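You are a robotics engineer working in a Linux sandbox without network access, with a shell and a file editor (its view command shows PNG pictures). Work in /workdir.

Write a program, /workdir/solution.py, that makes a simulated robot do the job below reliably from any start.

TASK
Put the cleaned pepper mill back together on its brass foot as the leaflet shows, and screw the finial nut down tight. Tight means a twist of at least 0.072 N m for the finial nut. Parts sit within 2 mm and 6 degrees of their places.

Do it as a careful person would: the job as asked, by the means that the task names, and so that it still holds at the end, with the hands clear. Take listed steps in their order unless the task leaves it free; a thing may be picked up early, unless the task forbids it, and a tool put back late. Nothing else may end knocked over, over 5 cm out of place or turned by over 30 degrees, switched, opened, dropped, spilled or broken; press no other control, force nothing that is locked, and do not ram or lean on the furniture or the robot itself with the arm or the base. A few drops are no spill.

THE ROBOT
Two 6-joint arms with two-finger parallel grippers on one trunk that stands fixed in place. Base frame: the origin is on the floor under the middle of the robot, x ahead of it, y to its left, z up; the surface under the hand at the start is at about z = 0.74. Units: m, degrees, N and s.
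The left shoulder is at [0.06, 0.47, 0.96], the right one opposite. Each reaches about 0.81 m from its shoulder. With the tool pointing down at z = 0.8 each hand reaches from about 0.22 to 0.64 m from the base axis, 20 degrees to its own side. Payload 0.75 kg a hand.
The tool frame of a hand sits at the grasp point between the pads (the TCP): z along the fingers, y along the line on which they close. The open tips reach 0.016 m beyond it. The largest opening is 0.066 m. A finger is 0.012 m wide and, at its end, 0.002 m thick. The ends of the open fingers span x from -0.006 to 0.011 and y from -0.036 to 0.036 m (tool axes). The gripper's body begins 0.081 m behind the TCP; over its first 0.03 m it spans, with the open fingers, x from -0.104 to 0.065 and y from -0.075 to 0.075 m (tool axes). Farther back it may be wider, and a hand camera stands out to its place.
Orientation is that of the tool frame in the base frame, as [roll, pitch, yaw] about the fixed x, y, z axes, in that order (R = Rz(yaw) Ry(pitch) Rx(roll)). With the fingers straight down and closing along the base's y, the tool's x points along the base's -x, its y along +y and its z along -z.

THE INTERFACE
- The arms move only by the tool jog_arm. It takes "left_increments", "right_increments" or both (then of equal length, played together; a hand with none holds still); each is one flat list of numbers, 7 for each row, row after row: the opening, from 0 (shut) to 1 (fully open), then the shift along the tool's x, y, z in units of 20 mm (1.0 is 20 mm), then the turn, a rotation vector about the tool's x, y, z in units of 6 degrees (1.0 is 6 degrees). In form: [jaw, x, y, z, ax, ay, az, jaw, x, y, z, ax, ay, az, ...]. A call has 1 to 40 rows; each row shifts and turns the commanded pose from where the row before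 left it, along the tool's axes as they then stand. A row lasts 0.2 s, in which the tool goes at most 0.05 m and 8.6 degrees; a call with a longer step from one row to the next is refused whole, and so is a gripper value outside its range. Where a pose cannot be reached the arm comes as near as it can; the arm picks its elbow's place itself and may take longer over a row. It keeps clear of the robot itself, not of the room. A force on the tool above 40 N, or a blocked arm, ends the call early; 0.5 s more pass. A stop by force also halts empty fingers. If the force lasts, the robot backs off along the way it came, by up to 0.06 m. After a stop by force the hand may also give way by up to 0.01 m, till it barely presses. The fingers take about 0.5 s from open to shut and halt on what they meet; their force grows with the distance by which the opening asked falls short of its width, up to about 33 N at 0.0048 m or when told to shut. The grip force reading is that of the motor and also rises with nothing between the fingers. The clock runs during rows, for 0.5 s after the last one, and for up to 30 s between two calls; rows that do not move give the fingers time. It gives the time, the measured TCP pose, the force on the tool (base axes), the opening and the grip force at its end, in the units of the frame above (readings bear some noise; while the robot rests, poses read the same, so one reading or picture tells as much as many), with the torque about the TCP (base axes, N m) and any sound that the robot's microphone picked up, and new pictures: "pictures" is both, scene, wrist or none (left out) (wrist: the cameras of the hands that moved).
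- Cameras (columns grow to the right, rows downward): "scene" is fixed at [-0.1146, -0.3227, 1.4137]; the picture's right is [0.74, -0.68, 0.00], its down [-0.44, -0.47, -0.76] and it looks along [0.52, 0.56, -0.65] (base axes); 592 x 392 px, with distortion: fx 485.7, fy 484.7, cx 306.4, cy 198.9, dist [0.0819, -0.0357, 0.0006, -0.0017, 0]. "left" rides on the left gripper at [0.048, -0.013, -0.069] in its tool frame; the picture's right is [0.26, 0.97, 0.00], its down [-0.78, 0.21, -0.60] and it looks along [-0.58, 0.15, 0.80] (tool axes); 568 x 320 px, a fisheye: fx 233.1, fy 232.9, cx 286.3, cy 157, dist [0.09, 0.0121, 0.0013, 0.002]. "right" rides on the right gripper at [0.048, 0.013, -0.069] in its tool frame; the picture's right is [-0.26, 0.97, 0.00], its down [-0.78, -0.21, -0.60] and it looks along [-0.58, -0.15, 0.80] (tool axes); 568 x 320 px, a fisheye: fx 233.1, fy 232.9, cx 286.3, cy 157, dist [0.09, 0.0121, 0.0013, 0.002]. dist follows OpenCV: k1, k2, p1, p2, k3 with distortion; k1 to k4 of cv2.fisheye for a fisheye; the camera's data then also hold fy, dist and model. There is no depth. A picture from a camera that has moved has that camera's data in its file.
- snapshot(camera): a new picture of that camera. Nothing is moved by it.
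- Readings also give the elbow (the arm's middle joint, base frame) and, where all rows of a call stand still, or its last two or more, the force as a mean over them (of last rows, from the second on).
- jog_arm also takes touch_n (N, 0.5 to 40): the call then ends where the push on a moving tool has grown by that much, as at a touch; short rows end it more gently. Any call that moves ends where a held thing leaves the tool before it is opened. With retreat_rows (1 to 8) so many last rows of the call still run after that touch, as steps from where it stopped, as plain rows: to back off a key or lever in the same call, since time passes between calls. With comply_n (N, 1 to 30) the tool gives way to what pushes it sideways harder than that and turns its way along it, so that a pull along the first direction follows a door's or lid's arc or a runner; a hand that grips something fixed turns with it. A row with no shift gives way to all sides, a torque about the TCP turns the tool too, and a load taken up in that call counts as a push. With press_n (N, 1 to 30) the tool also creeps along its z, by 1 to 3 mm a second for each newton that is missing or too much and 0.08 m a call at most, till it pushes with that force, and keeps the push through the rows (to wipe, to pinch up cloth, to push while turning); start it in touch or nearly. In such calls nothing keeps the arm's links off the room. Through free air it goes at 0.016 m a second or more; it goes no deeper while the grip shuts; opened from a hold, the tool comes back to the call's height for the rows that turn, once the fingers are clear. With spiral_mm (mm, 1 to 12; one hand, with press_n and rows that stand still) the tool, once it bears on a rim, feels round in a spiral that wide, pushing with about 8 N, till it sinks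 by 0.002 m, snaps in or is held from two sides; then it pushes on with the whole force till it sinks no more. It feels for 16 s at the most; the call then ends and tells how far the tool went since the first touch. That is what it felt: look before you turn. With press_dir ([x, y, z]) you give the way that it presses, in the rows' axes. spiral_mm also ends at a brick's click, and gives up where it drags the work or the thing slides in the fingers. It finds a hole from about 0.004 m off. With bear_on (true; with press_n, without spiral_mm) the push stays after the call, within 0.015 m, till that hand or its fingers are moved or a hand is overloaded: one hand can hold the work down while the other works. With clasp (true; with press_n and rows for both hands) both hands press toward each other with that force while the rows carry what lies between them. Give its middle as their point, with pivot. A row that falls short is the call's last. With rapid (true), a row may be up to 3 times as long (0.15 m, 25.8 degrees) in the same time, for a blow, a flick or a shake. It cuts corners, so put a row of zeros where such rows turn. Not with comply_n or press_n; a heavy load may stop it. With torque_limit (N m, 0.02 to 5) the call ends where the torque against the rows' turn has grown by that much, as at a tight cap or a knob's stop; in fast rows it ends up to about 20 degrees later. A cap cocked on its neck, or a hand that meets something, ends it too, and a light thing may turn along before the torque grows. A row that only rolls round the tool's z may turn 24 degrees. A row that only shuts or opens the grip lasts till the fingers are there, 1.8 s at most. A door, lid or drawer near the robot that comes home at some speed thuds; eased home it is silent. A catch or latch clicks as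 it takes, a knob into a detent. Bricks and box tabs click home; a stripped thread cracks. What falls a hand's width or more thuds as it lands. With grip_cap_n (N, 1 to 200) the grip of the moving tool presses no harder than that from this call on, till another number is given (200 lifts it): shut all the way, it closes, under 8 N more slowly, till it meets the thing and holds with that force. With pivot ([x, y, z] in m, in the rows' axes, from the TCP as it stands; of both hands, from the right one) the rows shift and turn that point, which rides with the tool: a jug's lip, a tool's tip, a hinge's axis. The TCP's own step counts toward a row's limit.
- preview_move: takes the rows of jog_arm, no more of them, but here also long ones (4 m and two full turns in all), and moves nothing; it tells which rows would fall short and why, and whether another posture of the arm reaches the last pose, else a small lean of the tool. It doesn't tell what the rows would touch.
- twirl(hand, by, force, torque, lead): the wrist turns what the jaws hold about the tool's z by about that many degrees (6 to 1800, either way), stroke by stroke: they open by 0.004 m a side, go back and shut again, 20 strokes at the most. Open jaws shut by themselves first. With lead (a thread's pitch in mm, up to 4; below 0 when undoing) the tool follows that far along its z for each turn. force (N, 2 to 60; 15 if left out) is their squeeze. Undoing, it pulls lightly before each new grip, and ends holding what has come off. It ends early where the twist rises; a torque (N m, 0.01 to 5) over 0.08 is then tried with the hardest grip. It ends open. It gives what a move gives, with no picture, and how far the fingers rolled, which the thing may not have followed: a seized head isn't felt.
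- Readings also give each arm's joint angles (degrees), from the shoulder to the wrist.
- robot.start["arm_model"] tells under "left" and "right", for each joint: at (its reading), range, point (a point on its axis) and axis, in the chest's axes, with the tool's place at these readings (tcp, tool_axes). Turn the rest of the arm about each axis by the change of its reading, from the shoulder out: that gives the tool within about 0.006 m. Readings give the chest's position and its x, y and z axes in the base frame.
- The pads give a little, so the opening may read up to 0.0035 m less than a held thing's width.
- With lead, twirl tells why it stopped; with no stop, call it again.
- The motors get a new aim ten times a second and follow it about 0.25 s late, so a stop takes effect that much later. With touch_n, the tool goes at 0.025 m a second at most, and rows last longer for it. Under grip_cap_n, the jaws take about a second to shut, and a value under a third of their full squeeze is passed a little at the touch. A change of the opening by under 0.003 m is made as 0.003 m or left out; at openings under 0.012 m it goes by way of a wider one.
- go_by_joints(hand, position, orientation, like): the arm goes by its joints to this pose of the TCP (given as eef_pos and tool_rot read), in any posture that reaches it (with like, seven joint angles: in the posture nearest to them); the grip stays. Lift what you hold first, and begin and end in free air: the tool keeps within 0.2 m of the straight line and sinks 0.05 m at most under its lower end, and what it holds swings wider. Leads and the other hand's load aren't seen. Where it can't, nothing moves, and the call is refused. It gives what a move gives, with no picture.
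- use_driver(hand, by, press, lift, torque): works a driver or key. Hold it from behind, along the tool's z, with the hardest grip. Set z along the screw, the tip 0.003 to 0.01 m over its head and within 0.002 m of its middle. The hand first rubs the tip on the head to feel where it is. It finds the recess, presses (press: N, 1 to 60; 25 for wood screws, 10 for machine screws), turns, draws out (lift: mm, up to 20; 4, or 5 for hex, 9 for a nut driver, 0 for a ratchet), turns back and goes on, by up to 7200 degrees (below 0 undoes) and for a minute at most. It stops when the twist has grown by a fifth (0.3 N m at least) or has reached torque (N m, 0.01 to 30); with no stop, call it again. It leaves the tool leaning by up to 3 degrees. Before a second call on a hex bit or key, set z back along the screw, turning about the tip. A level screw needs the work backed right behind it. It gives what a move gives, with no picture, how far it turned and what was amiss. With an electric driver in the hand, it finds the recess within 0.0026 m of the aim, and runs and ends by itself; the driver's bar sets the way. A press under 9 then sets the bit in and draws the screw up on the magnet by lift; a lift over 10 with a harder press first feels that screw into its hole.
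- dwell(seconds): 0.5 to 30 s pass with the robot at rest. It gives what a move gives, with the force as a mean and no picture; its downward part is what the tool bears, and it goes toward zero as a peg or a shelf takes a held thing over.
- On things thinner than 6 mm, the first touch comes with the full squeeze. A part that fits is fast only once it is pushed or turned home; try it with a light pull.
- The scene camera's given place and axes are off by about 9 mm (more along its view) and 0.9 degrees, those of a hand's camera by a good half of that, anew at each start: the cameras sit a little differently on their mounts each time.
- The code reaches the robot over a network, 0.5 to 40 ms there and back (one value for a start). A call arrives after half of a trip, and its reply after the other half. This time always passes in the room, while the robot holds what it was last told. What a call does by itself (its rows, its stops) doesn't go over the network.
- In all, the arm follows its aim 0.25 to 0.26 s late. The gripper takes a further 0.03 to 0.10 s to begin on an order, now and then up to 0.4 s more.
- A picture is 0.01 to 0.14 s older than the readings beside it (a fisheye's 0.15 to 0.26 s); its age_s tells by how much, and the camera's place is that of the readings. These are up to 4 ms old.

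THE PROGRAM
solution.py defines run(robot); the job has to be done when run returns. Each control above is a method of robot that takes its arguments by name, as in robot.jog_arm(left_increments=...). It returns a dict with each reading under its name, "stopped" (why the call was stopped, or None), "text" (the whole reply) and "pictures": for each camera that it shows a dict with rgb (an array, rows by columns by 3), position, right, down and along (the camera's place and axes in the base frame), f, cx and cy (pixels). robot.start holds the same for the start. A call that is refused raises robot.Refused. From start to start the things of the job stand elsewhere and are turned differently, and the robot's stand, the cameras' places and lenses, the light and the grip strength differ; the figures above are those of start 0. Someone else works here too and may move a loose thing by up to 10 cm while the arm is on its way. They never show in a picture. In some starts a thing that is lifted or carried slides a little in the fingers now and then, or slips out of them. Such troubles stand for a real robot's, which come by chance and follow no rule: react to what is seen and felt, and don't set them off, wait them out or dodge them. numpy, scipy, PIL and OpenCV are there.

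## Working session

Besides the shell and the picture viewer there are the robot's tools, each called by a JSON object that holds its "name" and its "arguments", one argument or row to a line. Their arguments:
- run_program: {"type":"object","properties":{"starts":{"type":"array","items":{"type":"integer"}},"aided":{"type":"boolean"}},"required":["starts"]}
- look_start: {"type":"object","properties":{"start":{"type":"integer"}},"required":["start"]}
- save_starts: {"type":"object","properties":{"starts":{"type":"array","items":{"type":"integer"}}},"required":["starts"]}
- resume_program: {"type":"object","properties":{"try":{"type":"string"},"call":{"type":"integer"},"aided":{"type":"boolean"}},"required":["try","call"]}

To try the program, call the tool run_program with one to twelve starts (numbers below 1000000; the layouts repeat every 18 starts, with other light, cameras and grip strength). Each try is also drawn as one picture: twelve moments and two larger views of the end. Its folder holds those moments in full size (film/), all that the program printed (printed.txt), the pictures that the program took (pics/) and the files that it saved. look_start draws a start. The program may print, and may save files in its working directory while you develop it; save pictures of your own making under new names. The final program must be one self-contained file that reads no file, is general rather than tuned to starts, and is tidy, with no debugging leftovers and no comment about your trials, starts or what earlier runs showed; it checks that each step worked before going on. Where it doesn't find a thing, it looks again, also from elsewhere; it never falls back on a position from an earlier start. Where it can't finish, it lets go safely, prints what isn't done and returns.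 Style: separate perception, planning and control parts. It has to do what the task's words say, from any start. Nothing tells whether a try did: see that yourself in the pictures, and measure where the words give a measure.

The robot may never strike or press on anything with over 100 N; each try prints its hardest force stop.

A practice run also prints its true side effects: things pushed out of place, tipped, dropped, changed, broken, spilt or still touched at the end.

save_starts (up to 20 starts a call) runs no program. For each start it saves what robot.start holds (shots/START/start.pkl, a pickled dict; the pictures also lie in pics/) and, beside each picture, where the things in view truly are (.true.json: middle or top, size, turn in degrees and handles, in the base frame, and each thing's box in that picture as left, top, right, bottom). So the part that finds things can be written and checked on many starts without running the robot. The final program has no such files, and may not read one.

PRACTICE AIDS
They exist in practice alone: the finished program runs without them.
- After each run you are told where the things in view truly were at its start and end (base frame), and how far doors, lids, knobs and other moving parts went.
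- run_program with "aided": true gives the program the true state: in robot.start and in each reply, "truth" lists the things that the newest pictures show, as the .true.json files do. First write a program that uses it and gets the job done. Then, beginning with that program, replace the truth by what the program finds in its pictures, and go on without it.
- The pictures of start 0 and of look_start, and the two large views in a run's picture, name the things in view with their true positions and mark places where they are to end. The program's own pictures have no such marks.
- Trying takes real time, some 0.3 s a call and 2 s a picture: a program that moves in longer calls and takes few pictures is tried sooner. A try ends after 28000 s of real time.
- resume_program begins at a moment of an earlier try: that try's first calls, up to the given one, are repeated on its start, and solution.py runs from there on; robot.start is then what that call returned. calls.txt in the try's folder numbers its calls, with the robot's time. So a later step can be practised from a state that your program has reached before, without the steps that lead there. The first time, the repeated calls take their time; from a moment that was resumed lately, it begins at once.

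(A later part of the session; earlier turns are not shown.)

{"name": "run_program", "arguments": {
  "starts": [0,3,4,7,13,14],
  "aided": true
}}

```text
start 0: the program ran to its end; ended at 409 s after 321 calls; force stops 0; side effects: none; picture: runs/023_start0/film.png
truly, at the start (base frame, m): mill foot middle [0.406, 0.215, 0.807], turned 147.0 degrees; cone burr middle [0.49, 0.203, 0.749], turned 158.0 degrees; ring burr middle [0.307, 0.099, 0.747], turned 117.0 degrees; spring middle [0.526, 0.352, 0.748], turned -53.0 degrees; shaft guide middle [0.301, 0.209, 0.744], turned 18.0 degrees; tall barrel middle [0.31, 0.408, 0.764], turned -67.0 degrees; brass band middle [0.3, -0.099, 0.746], turned -149.0 degrees; short barrel middle [0.448, 0.016, 0.754], turned -85.0 degrees; drive plate middle [0.532, 0.047, 0.746], turned 134.0 degrees; mill head middle [0.452, 0.33, 0.756], turned -45.0 degrees; finial nut middle [0.528, 0.132, 0.75], turned -85.0 degrees; pepper mill leaflet middle [0.675, 0.217, 0.873], turned -91.0 degrees
truly, at the end (base frame, m): mill foot middle [0.406, 0.215, 0.807], turned 147.0 degrees; cone burr middle [0.401, 0.357, 0.749], turned -167.0 degrees; ring burr middle [0.315, 0.042, 0.747], turned 118.0 degrees; spring middle [0.338, 0.059, 0.748], turned 28.0 degrees; shaft guide middle [0.42, 0.381, 0.744], turned 42.0 degrees; tall barrel middle [0.404, 0.079, 0.764], turned -99.0 degrees; brass band middle [0.374, -0.107, 0.746], turned -154.0 degrees; short barrel middle [0.342, 0.388, 0.754], turned 149.0 degrees; drive plate middle [0.532, 0.047, 0.746], turned 134.0 degrees; mill head middle [0.486, 0.354, 0.756], turned 59.0 degrees; finial nut middle [0.471, 0.145, 0.751], turned -50.0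 degrees; pepper mill leaflet middle [0.675, 0.217, 0.873], turned -91.0 degrees; blue napkin middle [0.4, -0.411, 0.759], its own corners [[0.316, -0.414, 0.75], [0.394, -0.519, 0.742], [0.442, -0.312, 0.76], [0.369, -0.293, 0.743]], 21% lying open
  ! 274 open ['heard: thud']
  ! 307 open ['heard: thud']
cone burr high: tilt 0, 4 cm off, z 0.749; ring burr high: tilt 0, 4 cm off, z 0.747; spring high: tilt 0, 4 cm off, z 0.748; shaft guide high: tilt 0, 4 cm off, z 0.744; tall barrel high: tilt 0, 3 cm off, z 0.764; brass band high: tilt 0, 4 cm off, z 0.746; short barrel high: tilt 0, 3 cm off, z 0.754; mill head tilt: tilt 0, 4 cm off, z 0.756; finial nut tilt: tilt 87, 3 cm off, z 0.751
calls 321

start 3: the program ran to its end; ended at 492 s after 386 calls; force stops 0; side effects: none; picture: runs/023_start3/film.png
truly, at the start (base frame, m): mill foot middle [0.312, 0.234, 0.807], turned 97.0 degrees; cone burr middle [0.455, 0.169, 0.749], turned -139.0 degrees; ring burr middle [0.464, 0.065, 0.747], turned 124.0 degrees; spring middle [0.389, 0.148, 0.748], turned 145.0 degrees; shaft guide middle [0.404, -0.108, 0.744], turned 130.0 degrees; tall barrel middle [0.301, 0.396, 0.764], turned 47.0 degrees; brass band middle [0.41, -0.027, 0.746], turned -111.0 degrees; short barrel middle [0.522, -0.168, 0.754], turned -31.0 degrees; drive plate middle [0.405, 0.096, 0.746], turned -5.0 degrees; mill head middle [0.466, 0.294, 0.756], turned 30.0 degrees; finial nut middle [0.397, 0.34, 0.75], turned 149.0 degrees; pepper mill leaflet middle [0.673, 0.158, 0.873], turned -90.0 degrees
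truly, at the end (base frame, m): mill foot middle [0.312, 0.234, 0.807], turned 97.0 degrees; cone burr middle [0.43, 0.364, 0.749], turned -20.0 degrees; ring burr middle [0.467, 0.382, 0.747], turned 161.0 degrees; spring middle [0.411, 0.151, 0.748], turned -180.0 degrees; shaft guide middle [0.27, -0.07, 0.744], turned -106.0 degrees; tall barrel middle [0.326, 0.408, 0.764], turned 54.0 degrees; brass band middle [0.426, -0.078, 0.746], turned -113.0 degrees; short barrel middle [0.348, -0.018, 0.766], turned -119.0 degrees; drive plate middle [0.379, 0.053, 0.746], turned -8.0 degrees; mill head middle [0.434, 0.214, 0.756], turned 39.0 degrees; finial nut middle [0.422, 0.322, 0.751], turned 13.0 degrees; pepper mill leaflet middle [0.673, 0.158, 0.873], turned -90.0 degrees; blue napkin middle [0.4, -0.411, 0.759], its own corners [[0.316, -0.414, 0.75], [0.394, -0.519, 0.742], [0.442, -0.312, 0.76], [0.369, -0.293, 0.743]], 21% lying open; folded orange t-shirt middle [0.362, 0.815, 0.771], turned -89.0 degrees; folded orange t-shirt middle [0.365, 0.819, 0.75], turned -91.0 degrees
  ! 83 open ['heard: thud']
  ! 172 open ['heard: thud']
  ! 260 open ['heard: thud']
cone burr tilt: tilt 0, 6 cm off, z 0.749; ring burr high: tilt 0, 4 cm off, z 0.747; spring high: tilt 0, 5 cm off, z 0.748; shaft guide tilt: tilt 180, 11 cm off, z 0.744; tall barrel high: tilt 0, 3 cm off, z 0.764; brass band high: tilt 0, 2 cm off, z 0.746; short barrel tilt: tilt 83, 0 cm off, z 0.766; drive plate high: tilt 0, 3 cm off, z 0.746; mill head high: tilt 0, 4 cm off, z 0.756; finial nut high: tilt 85, 5 cm off, z 0.751
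calls 386

start 4: the program ran to its end; ended at 371 s after 312 calls; force stops 0; side effects: none; picture: runs/023_start4/film.png
truly, at the start (base frame, m): mill foot middle [0.372, 0.281, 0.807], turned 112.0 degrees; cone burr middle [0.451, 0.042, 0.749], turned -145.0 degrees; ring burr middle [0.526, -0.053, 0.747], turned -147.0 degrees; spring middle [0.293, 0.361, 0.748], turned -134.0 degrees; shaft guide middle [0.31, 0.027, 0.744], turned -146.0 degrees; tall barrel middle [0.409, 0.154, 0.764], turned 142.0 degrees; brass band middle [0.344, -0.124, 0.746], turned -63.0 degrees; short barrel middle [0.448, -0.065, 0.754], turned -113.0 degrees; drive plate middle [0.445, -0.204, 0.746], turned -100.0 degrees; mill head middle [0.508, 0.131, 0.756], turned 167.0 degrees; finial nut middle [0.27, 0.306, 0.75], turned -65.0 degrees; pepper mill leaflet middle [0.683, 0.141, 0.873], turned -89.0 degrees; blue napkin middle [0.4, -0.411, 0.759], its own corners [[0.316, -0.413, 0.75], [0.394, -0.519, 0.742], [0.442, -0.312, 0.76], [0.37, -0.293, 0.743]], 21% lying open
truly, at the end (base frame, m): mill foot middle [0.372, 0.281, 0.807], turned 112.0 degrees; cone burr middle [0.428, 0.422, 0.749], turned 177.0 degrees; ring burr middle [0.526, -0.053, 0.747], turned -147.0 degrees; spring middle [0.332, 0.366, 0.748], turned 178.0 degrees; shaft guide middle [0.321, 0.031, 0.744], turned -141.0 degrees; tall barrel middle [0.361, 0.1, 0.764], turned 137.0 degrees; brass band middle [0.358, -0.141, 0.746], turned -63.0 degrees; short barrel middle [0.434, -0.077, 0.754], turned -111.0 degrees; drive plate middle [0.511, -0.187, 0.746], turned -99.0 degrees; mill head middle [0.481, 0.194, 0.756], turned -177.0 degrees; finial nut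 middle [0.477, 0.321, 0.75], turned -26.0 degrees; blue napkin middle [0.4, -0.411, 0.759], its own corners [[0.316, -0.413, 0.75], [0.394, -0.519, 0.742], [0.442, -0.312, 0.76], [0.37, -0.293, 0.743]], 21% lying open; folded orange t-shirt middle [0.362, 0.815, 0.771], turned -89.0 degrees; pepper mill leaflet middle [0.683, 0.141, 0.873], turned -89.0 degrees; folded orange t-shirt middle [0.365, 0.82, 0.75], turned -91.0 degrees
  ! 85 open ['heard: thud']
cone burr tilt: tilt 0, 0 cm off, z 0.749; spring high: tilt 0, 4 cm off, z 0.748; shaft guide high: tilt 0, 3 cm off, z 0.744; tall barrel high: tilt 0, 4 cm off, z 0.764; brass band high: tilt 0, 4 cm off, z 0.746; short barrel high: tilt 0, 3 cm off, z 0.754; drive plate high: tilt 0, 3 cm off, z 0.746; mill head high: tilt 0, 4 cm off, z 0.756; finial nut high: tilt 0, 4 cm off, z 0.750
calls 312

start 7: the program ran to its end; ended at 426 s after 331 calls; force stops 0; side effects: none; picture: runs/023_start7/film.png
truly, at the start (base frame, m): mill foot middle [0.461, 0.131, 0.807], turned 164.0 degrees; cone burr middle [0.287, 0.088, 0.749], turned -9.0 degrees; ring burr middle [0.41, -0.006, 0.747], turned -31.0 degrees; spring middle [0.544, 0.133, 0.748], turned -127.0 degrees; shaft guide middle [0.338, 0.049, 0.744], turned -15.0 degrees; tall barrel middle [0.381, 0.217, 0.764], turned 94.0 degrees; brass band middle [0.303, -0.151, 0.746], turned -91.0 degrees; short barrel middle [0.426, -0.171, 0.754], turned -139.0 degrees; drive plate middle [0.538, -0.116, 0.746], turned 119.0 degrees; mill head middle [0.328, 0.316, 0.756], turned 150.0 degrees; finial nut middle [0.523, 0.22, 0.75], turned -154.0 degrees; blue napkin middle [0.4, -0.411, 0.759], its own corners [[0.316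, -0.413, 0.75], [0.394, -0.519, 0.742], [0.442, -0.312, 0.76], [0.37, -0.293, 0.743]], 21% lying open; pepper mill leaflet middle [0.679, 0.126, 0.873], turned -91.0 degrees
truly, at the end (base frame, m): mill foot middle [0.461, 0.131, 0.807], turned 164.0 degrees; spring middle [0.516, 0.599, 0.747], turned -156.0 degrees; shaft guide middle [0.314, 0.024, 0.744], turned -12.0 degrees; tall barrel middle [0.399, 0.216, 0.764], turned 88.0 degrees; brass band middle [0.422, -0.094, 0.746], turned -93.0 degrees; short barrel middle [0.319, -0.057, 0.754], turned -138.0 degrees; drive plate middle [0.539, -0.113, 0.746], turned 119.0 degrees; finial nut middle [0.515, 0.148, 0.75], turned -155.0 degrees; folded orange t-shirt middle [0.362, 0.815, 0.771], turned -89.0 degrees; folded orange t-shirt middle [0.365, 0.82, 0.75], turned -91.0 degrees; blue napkin middle [0.4, -0.411, 0.759], its own corners [[0.316, -0.413, 0.75], [0.394, -0.519, 0.742], [0.442, -0.312, 0.76], [0.37, -0.293, 0.743]], 21% lying open
  ! 88 open ['heard: thud']
  ! 123 open ['heard: thud']
  ! 160 open ['heard: thud']
cone burr tilt: tilt 0, 6 cm off, z 0.749; ring burr tilt: tilt 0, 4 cm off, z 0.747; spring tilt: tilt 90, 18 cm off, z 0.747; shaft guide high: tilt 0, 4 cm off, z 0.744; tall barrel high: tilt 0, 5 cm off, z 0.764; brass band high: tilt 0, 5 cm off, z 0.746; short barrel high: tilt 0, 4 cm off, z 0.754; drive plate: the fingers don't get down rou; mill head high: tilt 0, 3 cm off, z 0.756; finial nut: the finial nut is not where it
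calls 331

start 13: the program ran to its end; ended at 484 s after 366 calls; force stops 0; side effects: none; picture: runs/023_start13/film.png
truly, at the start (base frame, m): mill foot middle [0.444, 0.077, 0.807], turned -33.0 degrees; cone burr middle [0.463, 0.162, 0.749], turned 61.0 degrees; ring burr middle [0.232, -0.036, 0.747], turned -77.0 degrees; spring middle [0.453, 0.373, 0.748], turned -167.0 degrees; shaft guide middle [0.305, 0.139, 0.744], turned 67.0 degrees; tall barrel middle [0.28, 0.233, 0.764], turned -15.0 degrees; brass band middle [0.382, 0.188, 0.746], turned 30.0 degrees; short barrel middle [0.455, -0.096, 0.754], turned 108.0 degrees; drive plate middle [0.519, -0.174, 0.746], turned -111.0 degrees; mill head middle [0.349, 0.406, 0.756], turned -34.0 degrees; finial nut middle [0.371, 0.046, 0.75], turned -2.0 degrees; pepper mill leaflet middle [0.62, 0.087, 0.873], turned -90.0 degrees; blue napkin middle [0.35, -0.461, 0.759], its own corners [[0.266, -0.464, 0.75], [0.344, -0.569, 0.742], [0.392, -0.362, 0.76], [0.319, -0.343, 0.743]], 21% lying open
truly, at the end (base frame, m): mill foot middle [0.444, 0.077, 0.807], turned -33.0 degrees; cone burr middle [0.355, 0.232, 0.749], turned 177.0 degrees; ring burr middle [0.356, -0.165, 0.747], turned 161.0 degrees; spring middle [0.382, 0.26, 0.748], turned 165.0 degrees; shaft guide middle [0.197, -0.12, 0.744], turned -132.0 degrees; tall barrel middle [0.267, -0.033, 0.764], turned -123.0 degrees; brass band middle [0.342, 0.177, 0.746], turned 107.0 degrees; short barrel middle [0.388, -0.037, 0.754], turned 158.0 degrees; drive plate middle [0.392, -0.139, 0.746], turned -78.0 degrees; mill head middle [0.409, 0.333, 0.756], turned -36.0 degrees; finial nut middle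 [0.369, 0.459, 0.751], turned -31.0 degrees; blue napkin middle [0.35, -0.461, 0.759], its own corners [[0.266, -0.464, 0.75], [0.344, -0.569, 0.742], [0.392, -0.362, 0.76], [0.319, -0.343, 0.743]], 21% lying open; folded orange t-shirt middle [0.312, 0.765, 0.771], turned -89.0 degrees; folded orange t-shirt middle [0.315, 0.769, 0.75], turned -91.0 degrees; pepper mill leaflet middle [0.62, 0.087, 0.873], turned -90.0 degrees
  ! 88 open ['heard: thud']
  ! 186 open ['heard: thud']
  ! 219 open ['heard: thud']
  ! 250 open ['heard: thud']
  ! 289 open ['heard: thud']
  ! 322 open ['heard: thud']
  ! 383 open ['heard: thud']
cone burr tilt: tilt 0, 8 cm off, z 0.749; ring burr high: tilt 0, 5 cm off, z 0.747; spring high: tilt 0, 5 cm off, z 0.748; shaft guide tilt: tilt 0, 14 cm off, z 0.744; tall barrel tilt: tilt 0, 3 cm off, z 0.764; brass band tilt: tilt 0, 6 cm off, z 0.746; short barrel tilt: tilt 0, 3 cm off, z 0.754; drive plate tilt: tilt 0, 7 cm off, z 0.746; mill head high: tilt 0, 5 cm off, z 0.756; finial nut tilt: tilt 84, 14 cm off, z 0.751
calls 366

start 14: the program ran to its end; ended at 556 s after 411 calls; force stops 0; side effects: none; picture: runs/023_start14/film.png
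truly, at the start (base frame, m): mill foot middle [0.469, 0.142, 0.807], turned 101.0 degrees; cone burr middle [0.405, 0.235, 0.749], turned -35.0 degrees; ring burr middle [0.456, 0.047, 0.747], turned 87.0 degrees; spring middle [0.401, -0.001, 0.748], turned 68.0 degrees; shaft guide middle [0.479, 0.233, 0.744], turned 116.0 degrees; tall barrel middle [0.388, 0.316, 0.764], turned 168.0 degrees; brass band middle [0.326, -0.037, 0.746], turned 115.0 degrees; short barrel middle [0.349, 0.148, 0.754], turned 96.0 degrees; drive plate middle [0.46, -0.068, 0.746], turned -9.0 degrees; mill head middle [0.497, 0.341, 0.756], turned -81.0 degrees; finial nut middle [0.456, 0.432, 0.75], turned -141.0 degrees; pepper mill leaflet middle [0.656, 0.103, 0.873], turned -90.0 degrees
truly, at the end (base frame, m): mill foot middle [0.469, 0.142, 0.807], turned 101.0 degrees; cone burr middle [0.36, 0.399, 0.748], turned -9.0 degrees; ring burr middle [0.289, -0.001, 0.747], turned -114.0 degrees; spring middle [0.329, 0.0, 0.747], turned 150.0 degrees; shaft guide middle [0.342, 0.029, 0.744], turned -146.0 degrees; tall barrel middle [0.359, 0.224, 0.764], turned 71.0 degrees; brass band middle [0.389, -0.175, 0.746], turned -30.0 degrees; short barrel middle [0.357, 0.294, 0.754], turned 147.0 degrees; drive plate middle [0.454, -0.098, 0.746], turned -95.0 degrees; mill head middle [0.428, 0.272, 0.756], turned -117.0 degrees; finial nut middle [0.443, 0.373, 0.75], turned -145.0 degrees; pepper mill leaflet middle [0.656, 0.103, 0.873], turned -90.0 degrees; folded orange t-shirt middle [0.362, 0.815, 0.771], turned -89.0 degrees; blue napkin middle [0.4, -0.411, 0.759], its own corners [[0.316, -0.414, 0.75], [0.394, -0.519, 0.742], [0.442, -0.312, 0.76], [0.369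, -0.293, 0.743]], 21% lying open; folded orange t-shirt middle [0.365, 0.819, 0.75], turned -91.0 degrees
  ! 112 open ['heard: thud']
  ! 179 open ['heard: thud']
  ! 211 open ['heard: thud']
  ! 254 open ['heard: thud']
  ! 324 open ['heard: thud']
cone burr high: tilt 180, 2 cm off, z 0.748; ring burr tilt: tilt 180, 10 cm off, z 0.747; spring tilt: tilt 90, 6 cm off, z 0.747; shaft guide tilt: tilt 176, 8 cm off, z 0.757; tall barrel tilt: tilt 0, 6 cm off, z 0.764; brass band tilt: tilt 0, 5 cm off, z 0.746; short barrel high: tilt 0, 3 cm off, z 0.754; drive plate tilt: tilt 0, 6 cm off, z 0.746; mill head high: tilt 0, 5 cm off, z 0.756; finial nut high: tilt 0, 5 cm off, z 0.750
calls 411
```

```bash
cd /workdir; ls; wc -l src/*.py; cat src/a_geometry.py src/b_parts.py
```

```text
bak
dev
pics
runs
shots
solution.py
src
start0
v
  146 src/a_geometry.py
  104 src/b_parts.py
  182 src/c_pictures.py
   88 src/d_measure.py
   80 src/e_calibration.py
  103 src/f_scene.py
  236 src/g_planning.py
  177 src/h_arm.py
  345 src/i_job.py
 1461 total
import functools
import itertools
import math
from dataclasses import dataclass

import cv2
import numpy as np
from scipy.optimize import least_squares
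from scipy.spatial.transform import Rotation

# =====================================================================
# Geometry and kinematics (metres and radians unless a name says otherwise)
# =====================================================================

MM = 1e-3
DEG = math.pi / 180
UP = np.array([0.0, 0.0, 1.0])
DOWN = np.diag([-1.0, 1.0, -1.0])   # tool axes with the fingers straight down
TABLE = 0.74
HANDS = ("left", "right")

SHOULDER = {"left": np.array([0.06, 0.47, 0.96]), "right": np.array([0.06, -0.47, 0.96])}
UPPER_ARM = np.array([0.0596, 0.0, 0.3])
FOREARM = 0.3
WRIST_TO_TCP = 0.1998
JOINT_LOW = np.array([-175, -104, 2, -175, -105, -175]) * DEG
JOINT_HIGH = np.array([175, 70, 178, 175, 126, 175]) * DEG


def rot_x(a):
    c, s = math.cos(a), math.sin(a)
    return np.array([[1, 0, 0], [0, c, -s], [0, s, c]])


def rot_y(a):
    c, s = math.cos(a), math.sin(a)
    return np.array([[c, 0, s], [0, 1, 0], [-s, 0, c]])


def rot_z(a):
    c, s = math.cos(a), math.sin(a)
    return np.array([[c, -s, 0], [s, c, 0], [0, 0, 1]])


def rotation(vector):
    return cv2.Rodrigues(np.asarray(vector, float))[0]


def rotation_vector(matrix):
    return Rotation.from_matrix(matrix).as_rotvec()


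def wrap(angle, period=2 * math.pi):
    return (angle + period / 2) % period - period / 2


def norm(vector):
    return float(np.linalg.norm(vector))


def at_height(point, z):
    return np.array([point[0], point[1], z])


def tool_axes(yaw, tilt=0.0):
    """Fingers down and closing level, the camera's side turned away from `yaw`, the fingers swung toward it by `tilt`."""
    return rot_z(yaw) @ rot_y(-tilt) @ DOWN


def yaw_and_tilt(axes):
    yaw = math.atan2(-axes[0, 1], axes[1, 1])
    return yaw, math.atan2(axes[0, 2] * math.cos(yaw) + axes[1, 2] * math.sin(yaw), -axes[2, 2])


class Trouble(Exception):
    """A step did not go as planned."""


def forward(hand, q):
    """Tool pose of the nominal arm at joint angles q."""
    waist = rot_z(-q[0])
    forearm = waist @ rot_y(q[1] + q[2])
    axes = forearm @ rot_z(-q[3]) @ rot_y(q[4]) @ rot_z(-q[5])
    elbow = SHOULDER[hand] + waist @ rot_y(q[1]) @ UPPER_ARM
    return elbow + FOREARM * forearm[:, 2] + WRIST_TO_TCP * axes[:, 2], axes


def inverse(hand, point, axes):
    """Joint angles of the nominal arm (elbow up, wrist bent down); None beyond its reach."""
    w = point - WRIST_TO_TCP * axes[:, 2] - SHOULDER[hand]
    upper, reach = norm(UPPER_ARM), norm(w)
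    cosine = (reach ** 2 - upper ** 2 - FOREARM ** 2) / (2 * upper * FOREARM)
    if abs(cosine) >= 1:
        return None
    bend, crank = math.acos(cosine), math.atan2(UPPER_ARM[0], UPPER_ARM[2])
    lead = math.atan2(FOREARM * math.sin(bend), upper + FOREARM * cosine)
    q0, q1, q2 = -math.atan2(w[1], w[0]), math.atan2(math.hypot(w[0], w[1]), w[2]) - lead - crank, bend + crank
    m = (rot_z(-q0) @ rot_y(q1 + q2)).T @ axes
    return np.array([q0, q1, q2, -math.atan2(m[1, 2], m[0, 2]), math.acos(np.clip(m[2, 2], -1, 1)),
                     -math.atan2(m[2, 1], -m[2, 0])])


class ArmModel:
    """An arm's kinematics with the errors that calibration has found in it."""

    FINGERTIPS = np.array([0.005, 0.0, 0.012])
    # How large the errors may be: joint readings, place and lean of the base, turn and place of the camera.
    SPREAD = np.repeat([2.5 * DEG, 8 * MM, 0.5 * DEG, 0.3 * DEG, 0.4 * MM], [6, 3, 2, 3, 3])

    def __init__(self, hand, mount_at, mount_axes):
        self.hand, self.mount_at, self.mount_axes = hand, mount_at, mount_axes      # the camera's, in tool axes
        self.set_errors(np.zeros(len(self.SPREAD)))

    def set_errors(self, errors):
        self.errors = errors
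        self.offsets, self.shift, self.lean = errors[:6], errors[6:9], rotation([*errors[9:11], 0])
        turn = rotation(errors[11:14])
        self.camera_at = self.FINGERTIPS + turn @ (self.mount_at - self.FINGERTIPS) + errors[14:]
        self.camera_axes = turn @ self.mount_axes

    def tool(self, q):
        point, axes = forward(self.hand, q + self.offsets)
        base = SHOULDER[self.hand]
        return base + self.shift + self.lean @ (point - base), self.lean @ axes

    def camera(self, q):
        point, axes = self.tool(q)
        return point + axes @ self.camera_at, axes @ self.camera_axes

    def joints(self, point, axes, margin=1 * DEG):
        """Joint readings that put the tool at a pose; None if it is out of reach."""
        base = SHOULDER[self.hand]
        q = inverse(self.hand, base + self.lean.T @ (point - base - self.shift), self.lean.T @ axes)
        if q is None:
            return None
        q = q - self.offsets
        inside = (q > JOINT_LOW + margin).all() and (q < JOINT_HIGH - margin).all()
        return q if inside and q[2] > 16 * DEG + 3 * margin and q[4] > 12 * DEG else None

    def polar(self, point):
        """Bearing and distance of a point from the shoulder, seen from above."""
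        x, y, _ = point - SHOULDER[self.hand]
        return math.atan2(y, x), math.hypot(x, y)

    def from_polar(self, bearing, distance, z):
        return at_height(SHOULDER[self.hand][:2] + distance * np.array([math.cos(bearing), math.sin(bearing)]), z)
from a_geometry import *
# =====================================================================
# The parts of the mill
# =====================================================================

class Shape:
    """Solids of revolution on one axis, each given by its outline (radius, height), counterclockwise.

    screens: further solids, which only hide
    """

    CELL = 0.1 * MM

    def __init__(self, outlines, screens=()):
        self.outlines = outlines
        self.radius, self.height = np.concatenate([*outlines, *screens]).max(0)
        solid = np.zeros((int(self.height / self.CELL) + 8, int(self.radius / self.CELL) + 8), np.uint8)
        for outline in [*outlines, *screens]:
            cv2.fillPoly(solid, [np.round(outline / self.CELL).astype(np.int32)], 1)
        self.solid = cv2.erode(solid, np.ones((7, 7), np.uint8)) > 0

    def hides(self, points, eye):
        """Which points, in the shape's axes, it hides from an eye."""
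        reach = min(math.hypot(self.height, 2 * self.radius), 0.12)
        sight = (eye - points) / np.linalg.norm(eye - points, axis=1, keepdims=True)
        path = points[:, None] + sight[:, None] * np.arange(0.5 * MM, reach, 1.2 * MM)[:, None]
        rows = (path[..., 2] / self.CELL).astype(int)
        columns = (np.hypot(path[..., 0], path[..., 1]) / self.CELL).astype(int)
        inside = (rows >= 0) & (rows < self.solid.shape[0]) & (columns < self.solid.shape[1])
        return (self.solid[rows * inside, columns * inside] & inside).any(1)

    def contours(self, eye, spacing):
        """Points and directions of the rims and outlines that an eye sees."""
        away, heading = math.hypot(eye[0], eye[1]), math.atan2(eye[1], eye[0])
        points, directions = [], []
        for outline in self.outlines:
            sides = np.roll(outline, -1, 0) - outline
            normals = np.c_[sides[:, 1], -sides[:, 0]] / np.linalg.norm(sides, axis=1, keepdims=True)
            for (r, z), side, normal, before in zip(outline, sides, normals, np.roll(normals, 1, 0)):
                angles = np.linspace(0, 2 * math.pi, int(2 * math.pi * r / spacing), endpoint=False)
                faces = [n[0] * (away * np.cos(angles - heading) - r) + n[1] * (eye[2] - z) > 0 for n in (normal, before)]
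                angles = angles[faces[0] | faces[1] if normal @ before < 0.6 else faces[0] ^ faces[1]]
                points.append(np.c_[r * np.cos(angles), r * np.sin(angles), np.full(len(angles), z)])
                directions.append(np.c_[-np.sin(angles), np.cos(angles), np.zeros(len(angles))])
                graze = normal[0] * r - normal[1] * (eye[2] - z)
                if normal[0] > 0 and abs(graze) < normal[0] * away:
                    count = max(1, round(norm(side) * away / norm(eye) / spacing))
                    along = (r, z) + side * ((np.arange(count) + 0.5) / count)[:, None]
                    for angle in heading + math.acos(graze / (normal[0] * away)) * np.array([-1, 1]):
                        spread = np.array([[math.cos(angle), math.sin(angle), 0], [0, 0, 1]])
                        points.append(along @ spread)
                        directions.append(np.tile(side @ spread / norm(side), (count, 1)))
        points, directions = np.concatenate(points), np.concatenate(directions)
        seen = ~self.hides(points, eye)
        return points[seen], directions[seen]


class Part:
    """A part of the mill. The numbers are given in mm.

    seat: height of its underside over the table in the finished mill
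    grip: height of the fingers' ends over its underside when it is held
    width: the gripper's reading then
    """

    def __init__(self, name, material, seat, grip, width, outline, keyed=False):
        self.name, self.material, self.keyed = name, material, keyed
        self.seat, self.grip, self.width = seat * MM, grip * MM, width * MM
        self.outline = np.array(outline, float) * MM
        self.shape = Shape([self.outline])
        self.radius, self.height = self.shape.radius, self.shape.height


# How each material's logarithmic colour differs from the mat's (red over green, green over blue, light), and its spread.
MATERIALS = {"brass": ((0.14, 0.25, -0.25), (0.07, 0.11, 0.25)), "wood": ((0.2, 0.03, -0.8), (0.07, 0.04, 0.25)),
             "dark": ((0.025, -0.03, -0.53), (0.03, 0.03, 0.17)), "bright": ((0.085, -0.07, -0.03), (0.035, 0.03, 0.23))}

# In the leaflet's order.
PARTS = [
    Part("mill foot", "brass", 0, 98, 6,
         [(0, 0), (30, 0), (31.3, 7.5), (29, 12), (19, 12), (19, 17), (16.5, 17), (16.5, 12), (0, 12)]),
    Part("cone burr", "dark", 12, 5, 21.2, [(3.6, 0), (11, 0), (10.3, 7), (7.6, 17), (3.6, 17)], keyed=True),
    Part("ring burr", "dark", 12, 4.5, 31.1, [(12.7, 0), (15.8, 0), (15.8, 13.2), (12.6, 13.2), (11.6, 11.2)]),
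    Part("spring", "bright", 29, 5, 12.7, [(5.4, 0), (6.8, 0), (6.8, 15.3), (5.4, 15.3)]),
    Part("shaft guide", "bright", 45, 2.5, 36.1, [(4.6, 0), (18.5, 0), (18.5, 7.7), (4.6, 7.7)]),
    Part("tall barrel", "wood", 12, 35, 50.4,
         [(19.4, 0), (28.3, 0), (28, 18), (25, 41), (23, 42.5), (23, 47.3), (19.4, 47.3)]),
    Part("brass band", "brass", 54, 3.5, 52.7, [(22.9, 0), (25.4, 0), (26.4, 3.9), (26.3, 11.2), (22.9, 11.2)]),
    Part("short barrel", "wood", 60.5, 13, 54, [(13.7, 0), (23, 0), (23, 4), (24.8, 4), (26.9, 28.8), (13.7, 28.8)]),
    Part("drive plate", "bright", 90, 5, 16.7,
         [(3.6, 0), (19.5, 0), (19.5, 2), (8.7, 2), (8.8, 11.3), (3.6, 11.3)], keyed=True),
    Part("mill head", "wood", 91, 4.5, 55.3, [(4.5, 0), (27.8, 0), (28.5, 8), (27.3, 18), (23, 26), (13, 31), (4.5, 31.7)]),
    Part("finial nut", "brass", 123, 6, 21, [(0, 0), (9.2, 0), (9.2, 3), (10.6, 9.9), (10.6, 15.5), (3.6, 20), (0, 20)]),
]
FOOT, NUT = PARTS[0], PARTS[-1]
SHAFT_SQUARE, SHAFT_TOP = 121 * MM, 134 * MM        # heights at which the square shaft and its threaded tip end
NUT_RESTS, PITCH = 128 * MM, 0.8 * MM               # the nut's height before its thread takes, and its way per turn
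TIGHT = 0.072                                       # N m


@functools.cache
def mill_shape(count):
    """The mill with its first `count` parts in place."""
    return Shape([part.outline + [0, part.seat] for part in PARTS[:count]])
```

```bash
cd /workdir; cat src/c_pictures.py src/d_measure.py
```

```text
from b_parts import *
# =====================================================================
# Perception: pictures and what can be measured in one
# =====================================================================

WORK_AREA = np.array([[0.17, -0.40], [0.70, 0.58]])     # where on the table things are looked for
FINGER_END = 0.016                                      # tool z of the fingers' ends

# A finger in tool axes (mm, y from its pad outward): three edges that a hand's camera sees, and its hull.
FINGER_EDGES = np.array([[(1.4, 0, 15.2), (7.2, 0, 15.2)], [(9.8, 3.2, 12.3), (13.9, 12.0, -8.2)],
                         [(-10.3, 2.7, -11.9), (-1.6, 0.2, 12.2)]]) * MM
FINGER_HULL = np.array([(-0.6, 0, 15.2), (9.1, 0, 15.2), (9.2, 2, 15.2), (15.1, 14.5, -14), (19, 23, -30), (20, 45, -45),
                        (12, 75, -60), (-30, 60, -75), (-30, 7, -62), (-18.3, 4.9, -34), (24, 7, -50)]) * MM


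def grid(*spans):
    return np.stack(np.meshgrid(*spans, indexing="ij"), -1).reshape(-1, len(spans))


def circle(count):
    angles = np.linspace(0, 2 * math.pi, count, endpoint=False)
    return np.c_[np.cos(angles), np.sin(angles)]


def cylinder(place, radius, height):
    rims = [np.c_[radius * circle(int(radius / MM) + 1), np.full(int(radius / MM) + 1, z)]
            for z in np.linspace(0, height, int(height / 0.012) + 2)]
    return np.concatenate(rims + [rims[-1] * [0.5, 0.5, 1]]) + place


def sample(image, pixels):
    """The image's values at pixels of any shape; zero outside it."""
    flat = pixels.reshape(-1, 2).astype(np.float32)
    padded = np.resize(flat, (len(flat) // 512 + 1, 512, 2))
    values = cv2.remap(image, padded, None, cv2.INTER_CUBIC)
    return values.reshape(-1, *image.shape[2:])[:len(flat)].reshape(*pixels.shape[:-1], *image.shape[2:])


def climb(score, start, steps, rounds=4):
    """The nearest peak of a score that rates many parameter vectors at once; the steps halve each round."""
    best, moves = np.array(start, float), grid(*[[0, -1, 1]] * len(start)) * steps
    for _ in range(rounds):
        for _ in range(8):
            values = score(best + moves)
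            best = best + moves[values.argmax()]
            if values.argmax() == 0:
                break
        moves = moves / 2
    return best, float(values.max())


@dataclass
class Blob:
    pixel: np.ndarray
    pixels: float           # radius in the picture
    radius: float
    colour: np.ndarray      # as in MATERIALS


class Picture:
    """A picture of a hand's fisheye camera, with the readings of the arm that carries it."""

    def __init__(self, data, model, q, gap):
        self.rgb, self.model, self.q, self.gap = data["rgb"], model, q, gap
        self.focal, self.middle = np.array([data["f"], data["fy"]]), np.array([data["cx"], data["cy"]])
        self.bend = np.r_[np.asarray(data["dist"])[::-1], 1.0]
        self.edge_maps = {}
        self.settle()

    def settle(self):
        """Take the camera's place from the arm's model as it now stands."""
        self.eye, self.axes = self.model.camera(self.q)
        self.tool = self.model.tool(self.q)

    def project(self, points):
        local = (points - self.eye) @ self.axes
        spread = np.hypot(local[..., 0], local[..., 1]) + 1e-12
        angle = np.arctan2(spread, local[..., 2])
        return local[..., :2] * (angle * np.polyval(self.bend, angle ** 2) / spread)[..., None] * self.focal + self.middle

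    def rays(self, pixels):
        """Lines of sight in the camera's axes."""
        flat = (pixels - self.middle) / self.focal
        spread = np.hypot(flat[..., 0], flat[..., 1]) + 1e-12
        angles = np.linspace(0, 1.6, 800)
        angle = np.interp(spread, angles * np.polyval(self.bend, angles ** 2), angles)
        return np.concatenate([flat * (np.sin(angle) / spread)[..., None], np.cos(angle)[..., None]], -1)

    def on_plane(self, pixels, z):
        rays = self.rays(pixels) @ self.axes.T
        return self.eye + rays * ((z - self.eye[2]) / np.minimum(rays[..., 2], -1e-3))[..., None]

    def pixel_size(self, point):
        return norm(point - self.eye) / self.focal[0]

    def from_tool(self, points):
        return self.tool[0] + points @ self.tool[1].T

    def finger(self, points, side):
        return self.from_tool((points + [0, self.gap / 2, 0]) * [1, side, 1])

    def clear(self):
        """Mask of the pixels that show neither a finger nor the lens's rim."""
        mask = np.zeros(self.rgb.shape[:2], np.uint8)
        cv2.circle(mask, tuple(int(v) for v in self.middle), int(1.2 * self.focal[0]), 1, -1)
        for side in (-1, 1):
            cv2.fillConvexPoly(mask, cv2.convexHull(self.project(self.finger(FINGER_HULL, side)).round().astype(np.int32)), 0)
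        return cv2.erode(mask, np.ones((5, 5), np.uint8), borderValue=0)

    def hide(self, points):
        """Leave out the pixels behind a thing with these corners."""
        cv2.fillConvexPoly(self.clear, cv2.convexHull(self.project(points).round().astype(np.int32)), 0)

    def shows(self, points):
        columns, rows = np.moveaxis(self.project(points).round().astype(int), -1, 0)
        return self.clear[rows.clip(0, self.clear.shape[0] - 1), columns.clip(0, self.clear.shape[1] - 1)] > 0

    def edge_map(self, blur):
        """The colour gradient's outer product (xx, xy, yy) at each pixel."""
        if blur not in self.edge_maps:
            smooth = cv2.GaussianBlur(self.rgb.astype(np.float32), (0, 0), blur)
            dx, dy = (cv2.Scharr(smooth, -1, *order, scale=1 / 32) for order in ((1, 0), (0, 1)))
            self.edge_maps[blur] = np.dstack([(dx * dx).mean(2), (dx * dy).mean(2), (dy * dy).mean(2)])
        return self.edge_maps[blur]

    def normals(self, points, directions):
        along = self.project(points + directions * 1e-4) - self.project(points)
        return along[..., ::-1] * [1, -1] / (np.linalg.norm(along, axis=-1, keepdims=True) + 1e-12)

    def edge_strength(self, points, normals, blur=0.6):
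        """How plainly an edge with the given normal shows at each point: about 0 for none, 1 for a clear one."""
        xx, xy, yy = np.moveaxis(sample(self.edge_map(blur), self.project(points)), -1, 0)
        across = xx * normals[:, 0] ** 2 + 2 * xy * normals[:, 0] * normals[:, 1] + yy * normals[:, 1] ** 2
        across = np.sqrt(np.maximum(2 * across - xx - yy, 0))
        return np.log1p(across / 6) / 1.5

    def tones(self):
        return np.log(cv2.GaussianBlur(self.rgb.astype(np.float32), (0, 0), 1.0) + 10)

    def table(self):
        """For each pixel, the point of the table at which it looks."""
        rows, columns = self.rgb.shape[:2]
        return self.on_plane(grid(range(rows), range(columns))[:, ::-1], TABLE).reshape(rows, columns, 3)

    def mat(self):
        """Mask of the bare mat: wide, even areas that are green or, in glare, fade from green to white."""
        near = ((self.table[..., :2] > WORK_AREA[0] - 0.05) & (self.table[..., :2] < WORK_AREA[1] + 0.05)).all(2)
        near &= self.clear > 0
        over_red, over_blue, light = self.tones @ [-1, 1, 0], self.tones @ [0, 1, -1], self.tones[..., 1]
        green = near & (over_red + over_blue > 0.13) & (over_red > -0.03) & (over_blue > 0.03) & (light > 4)
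        if green.sum() < 500:
            return green
        green = near & (over_red > np.median(over_red[green]) - 0.08) & (over_blue > 0.03) & (light > 4)
        slope = np.sqrt(self.edge_map(1.2)[..., 0] + self.edge_map(1.2)[..., 2])
        even = (slope < 1.5 + 2.5 * np.median(slope[green])) & (green | near & (light > 5.45) & (over_red > -0.02))
        count, labels = cv2.connectedComponents(even.astype(np.uint8), connectivity=4)
        areas = np.linalg.norm(self.table - self.eye, axis=2) ** 2 / self.focal[0] ** 2
        total, greens = (np.bincount(labels[mask], areas[mask], count) for mask in (even, even & green))
        return ((total > 0.05 ** 2) & (greens > 0.15 * total))[labels] & even

    def blobs(self):
        """The patches that stand out from the bare mat."""
        inside = ((self.table[..., :2] > WORK_AREA[0]) & (self.table[..., :2] < WORK_AREA[1])).all(2)
        depth = cv2.distanceTransform((~self.mat & (self.clear > 0)).astype(np.uint8), cv2.DIST_L2, 5)
        depth = cv2.GaussianBlur(depth, (0, 0), 1.0)
        peaks = np.argwhere(inside & (depth > 3) & (depth >= cv2.dilate(depth, np.ones((7, 7)))))
        disc = grid(*[np.linspace(-1, 1, 17)] * 2)
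        found = []
        for row, column in sorted(peaks, key=lambda peak: -depth[tuple(peak)]):
            pixel, radius = np.array([column, row], float), depth[row, column]
            ring = pixel + (1.35 * radius + 5) * circle(32)
            on_mat = sample(self.mat.astype(np.float32), ring) > 0.5
            if on_mat.mean() > 0.35 and all(norm(pixel - blob.pixel) > blob.pixels for blob in found):
                red, green, blue = (sample(self.tones, pixel + radius * disc[np.hypot(*disc.T) <= 1]).mean(0)
                                    - np.median(sample(self.tones, ring[on_mat]), axis=0))
                size = radius * self.pixel_size(self.on_plane(pixel, TABLE + 0.01))
                found.append(Blob(pixel, radius, size, np.array([red - green, green - blue, green])))
        return found
from c_pictures import *
# =====================================================================
# Perception: finding and measuring parts
# =====================================================================

@dataclass
class Fit:
    """How well a shape at a place explains a picture."""

    place: np.ndarray       # middle of the shape's underside
    strength: float         # mean strength of its edges
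    length: float           # of the edges in view, in pixels
    share: float            # of the edges that are in view
    height: float           # mean height of the edges that were seen, over `place`

    @property
    def good(self):
        return self.strength > 0.55 and self.share > 0.7

    @property
    def absent(self):
        return self.strength < 0.3 and self.share > 0.7


def locate(picture, shape, guess, reach, axes=np.eye(2, 3)):
    """Fit an upright shape to a picture's edges, shifting it from a guess along the given axes."""
    pixel = picture.pixel_size(guess + UP * shape.height / 2)
    spacing = max(1.5 * pixel, shape.radius / 10)
    points, directions = shape.contours(picture.eye - guess, spacing)
    shown = picture.shows(points + guess)
    if shown.sum() < 12:
        return Fit(guess, 0.0, 0.0, 0.0, 0.0)
    points, normals = points[shown], picture.normals(points[shown] + guess, directions[shown])

    def strengths(shifts, blur=0.6, every=1):
        return picture.edge_strength(points[::every] + (guess + shifts @ axes)[:, None], normals[::every], blur)

    shifts = grid(*[np.linspace(-reach, reach, 2 * math.ceil(reach / pixel / 1.5) + 1)] * len(axes))
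    shift = shifts[strengths(shifts, 1.0, 1 + len(points) // 70).mean(1).argmax()]
    shift, strength = climb(lambda shifts: strengths(shifts).mean(1), shift, 0.7 * pixel)
    weights = strengths(shift[None])[0] + 1e-6
    return Fit(guess + shift @ axes, strength, len(points) * spacing / pixel, shown.mean(), weights @ points[:, 2] / weights.sum())


def identify(picture, blobs, parts):
    """Match blobs to upright parts by colour, size and edges; gives (score, part, fit), each part and place once."""
    matches = []
    for blob, part in itertools.product(blobs, parts):
        colour, spread = MATERIALS[part.material]
        oddness = norm((blob.colour - colour) / spread) ** 2 + (math.log(blob.radius / (part.radius + 3 * MM)) / 0.25) ** 2
        guess = at_height(picture.on_plane(blob.pixel, TABLE + part.height / 2), TABLE)
        if oddness < 20 and picture.pixel_size(guess) < 1.8 * MM:
            fit = locate(picture, part.shape, guess, 4 * MM + part.radius / 4)
            if fit.good:
                matches.append(((fit.strength - 0.45) * 10 * (fit.length / 100) ** 0.3 - 0.2 * oddness, part, fit))
    chosen = []
    for score, part, fit in sorted(matches, key=lambda match: -match[0]):
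        if score > 0 and all(part is not p and norm(fit.place - f.place) > part.radius + p.radius - 5 * MM for _, p, f in chosen):
            chosen.append((score, part, fit))
    return chosen


def find_mount(pictures):
    """Shift a hand's camera in its model till the fingers lie where these pictures show them."""
    along = np.concatenate([np.linspace(a, b, count) for (a, b), count in zip(FINGER_EDGES, (6, 10, 12))])
    directions = np.repeat(np.diff(FINGER_EDGES, axis=1)[:, 0], (6, 10, 12), axis=0)
    edges = []
    for picture in pictures:
        for side in (-1, 1):
            points = picture.finger(along, side)
            outward = -side * picture.normals(points, picture.finger(along + directions, side) - points)
            edges.append((picture, points, outward))

    def contrast(shifts):
        total = 0
        for picture, points, outward in edges:
            green = picture.tones @ np.float32([-1, 2.2, -1])
            pixels = picture.project(points - (shifts @ picture.tool[1].T)[:, None])
            total = total + np.clip(sample(green, pixels - 2 * outward) - sample(green, pixels + 2 * outward), -0.3, 0.4).mean(1)
        return total

    def sharpness(shifts):
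        return sum(picture.edge_strength(points - (shifts @ picture.tool[1].T)[:, None], outward).mean(1)
                   for picture, points, outward in edges) / len(edges)

    shifts = grid(np.arange(-12, 13, 1.2), np.arange(-12, 13, 1.2), np.arange(-16, 17, 2.5)) * MM
    shift, _ = climb(contrast, shifts[contrast(shifts).argmax()], np.array([0.6, 0.6, 1.2]) * MM, 2)
    return climb(sharpness, shift, np.array([0.3, 0.3, 0.5]) * MM)
```

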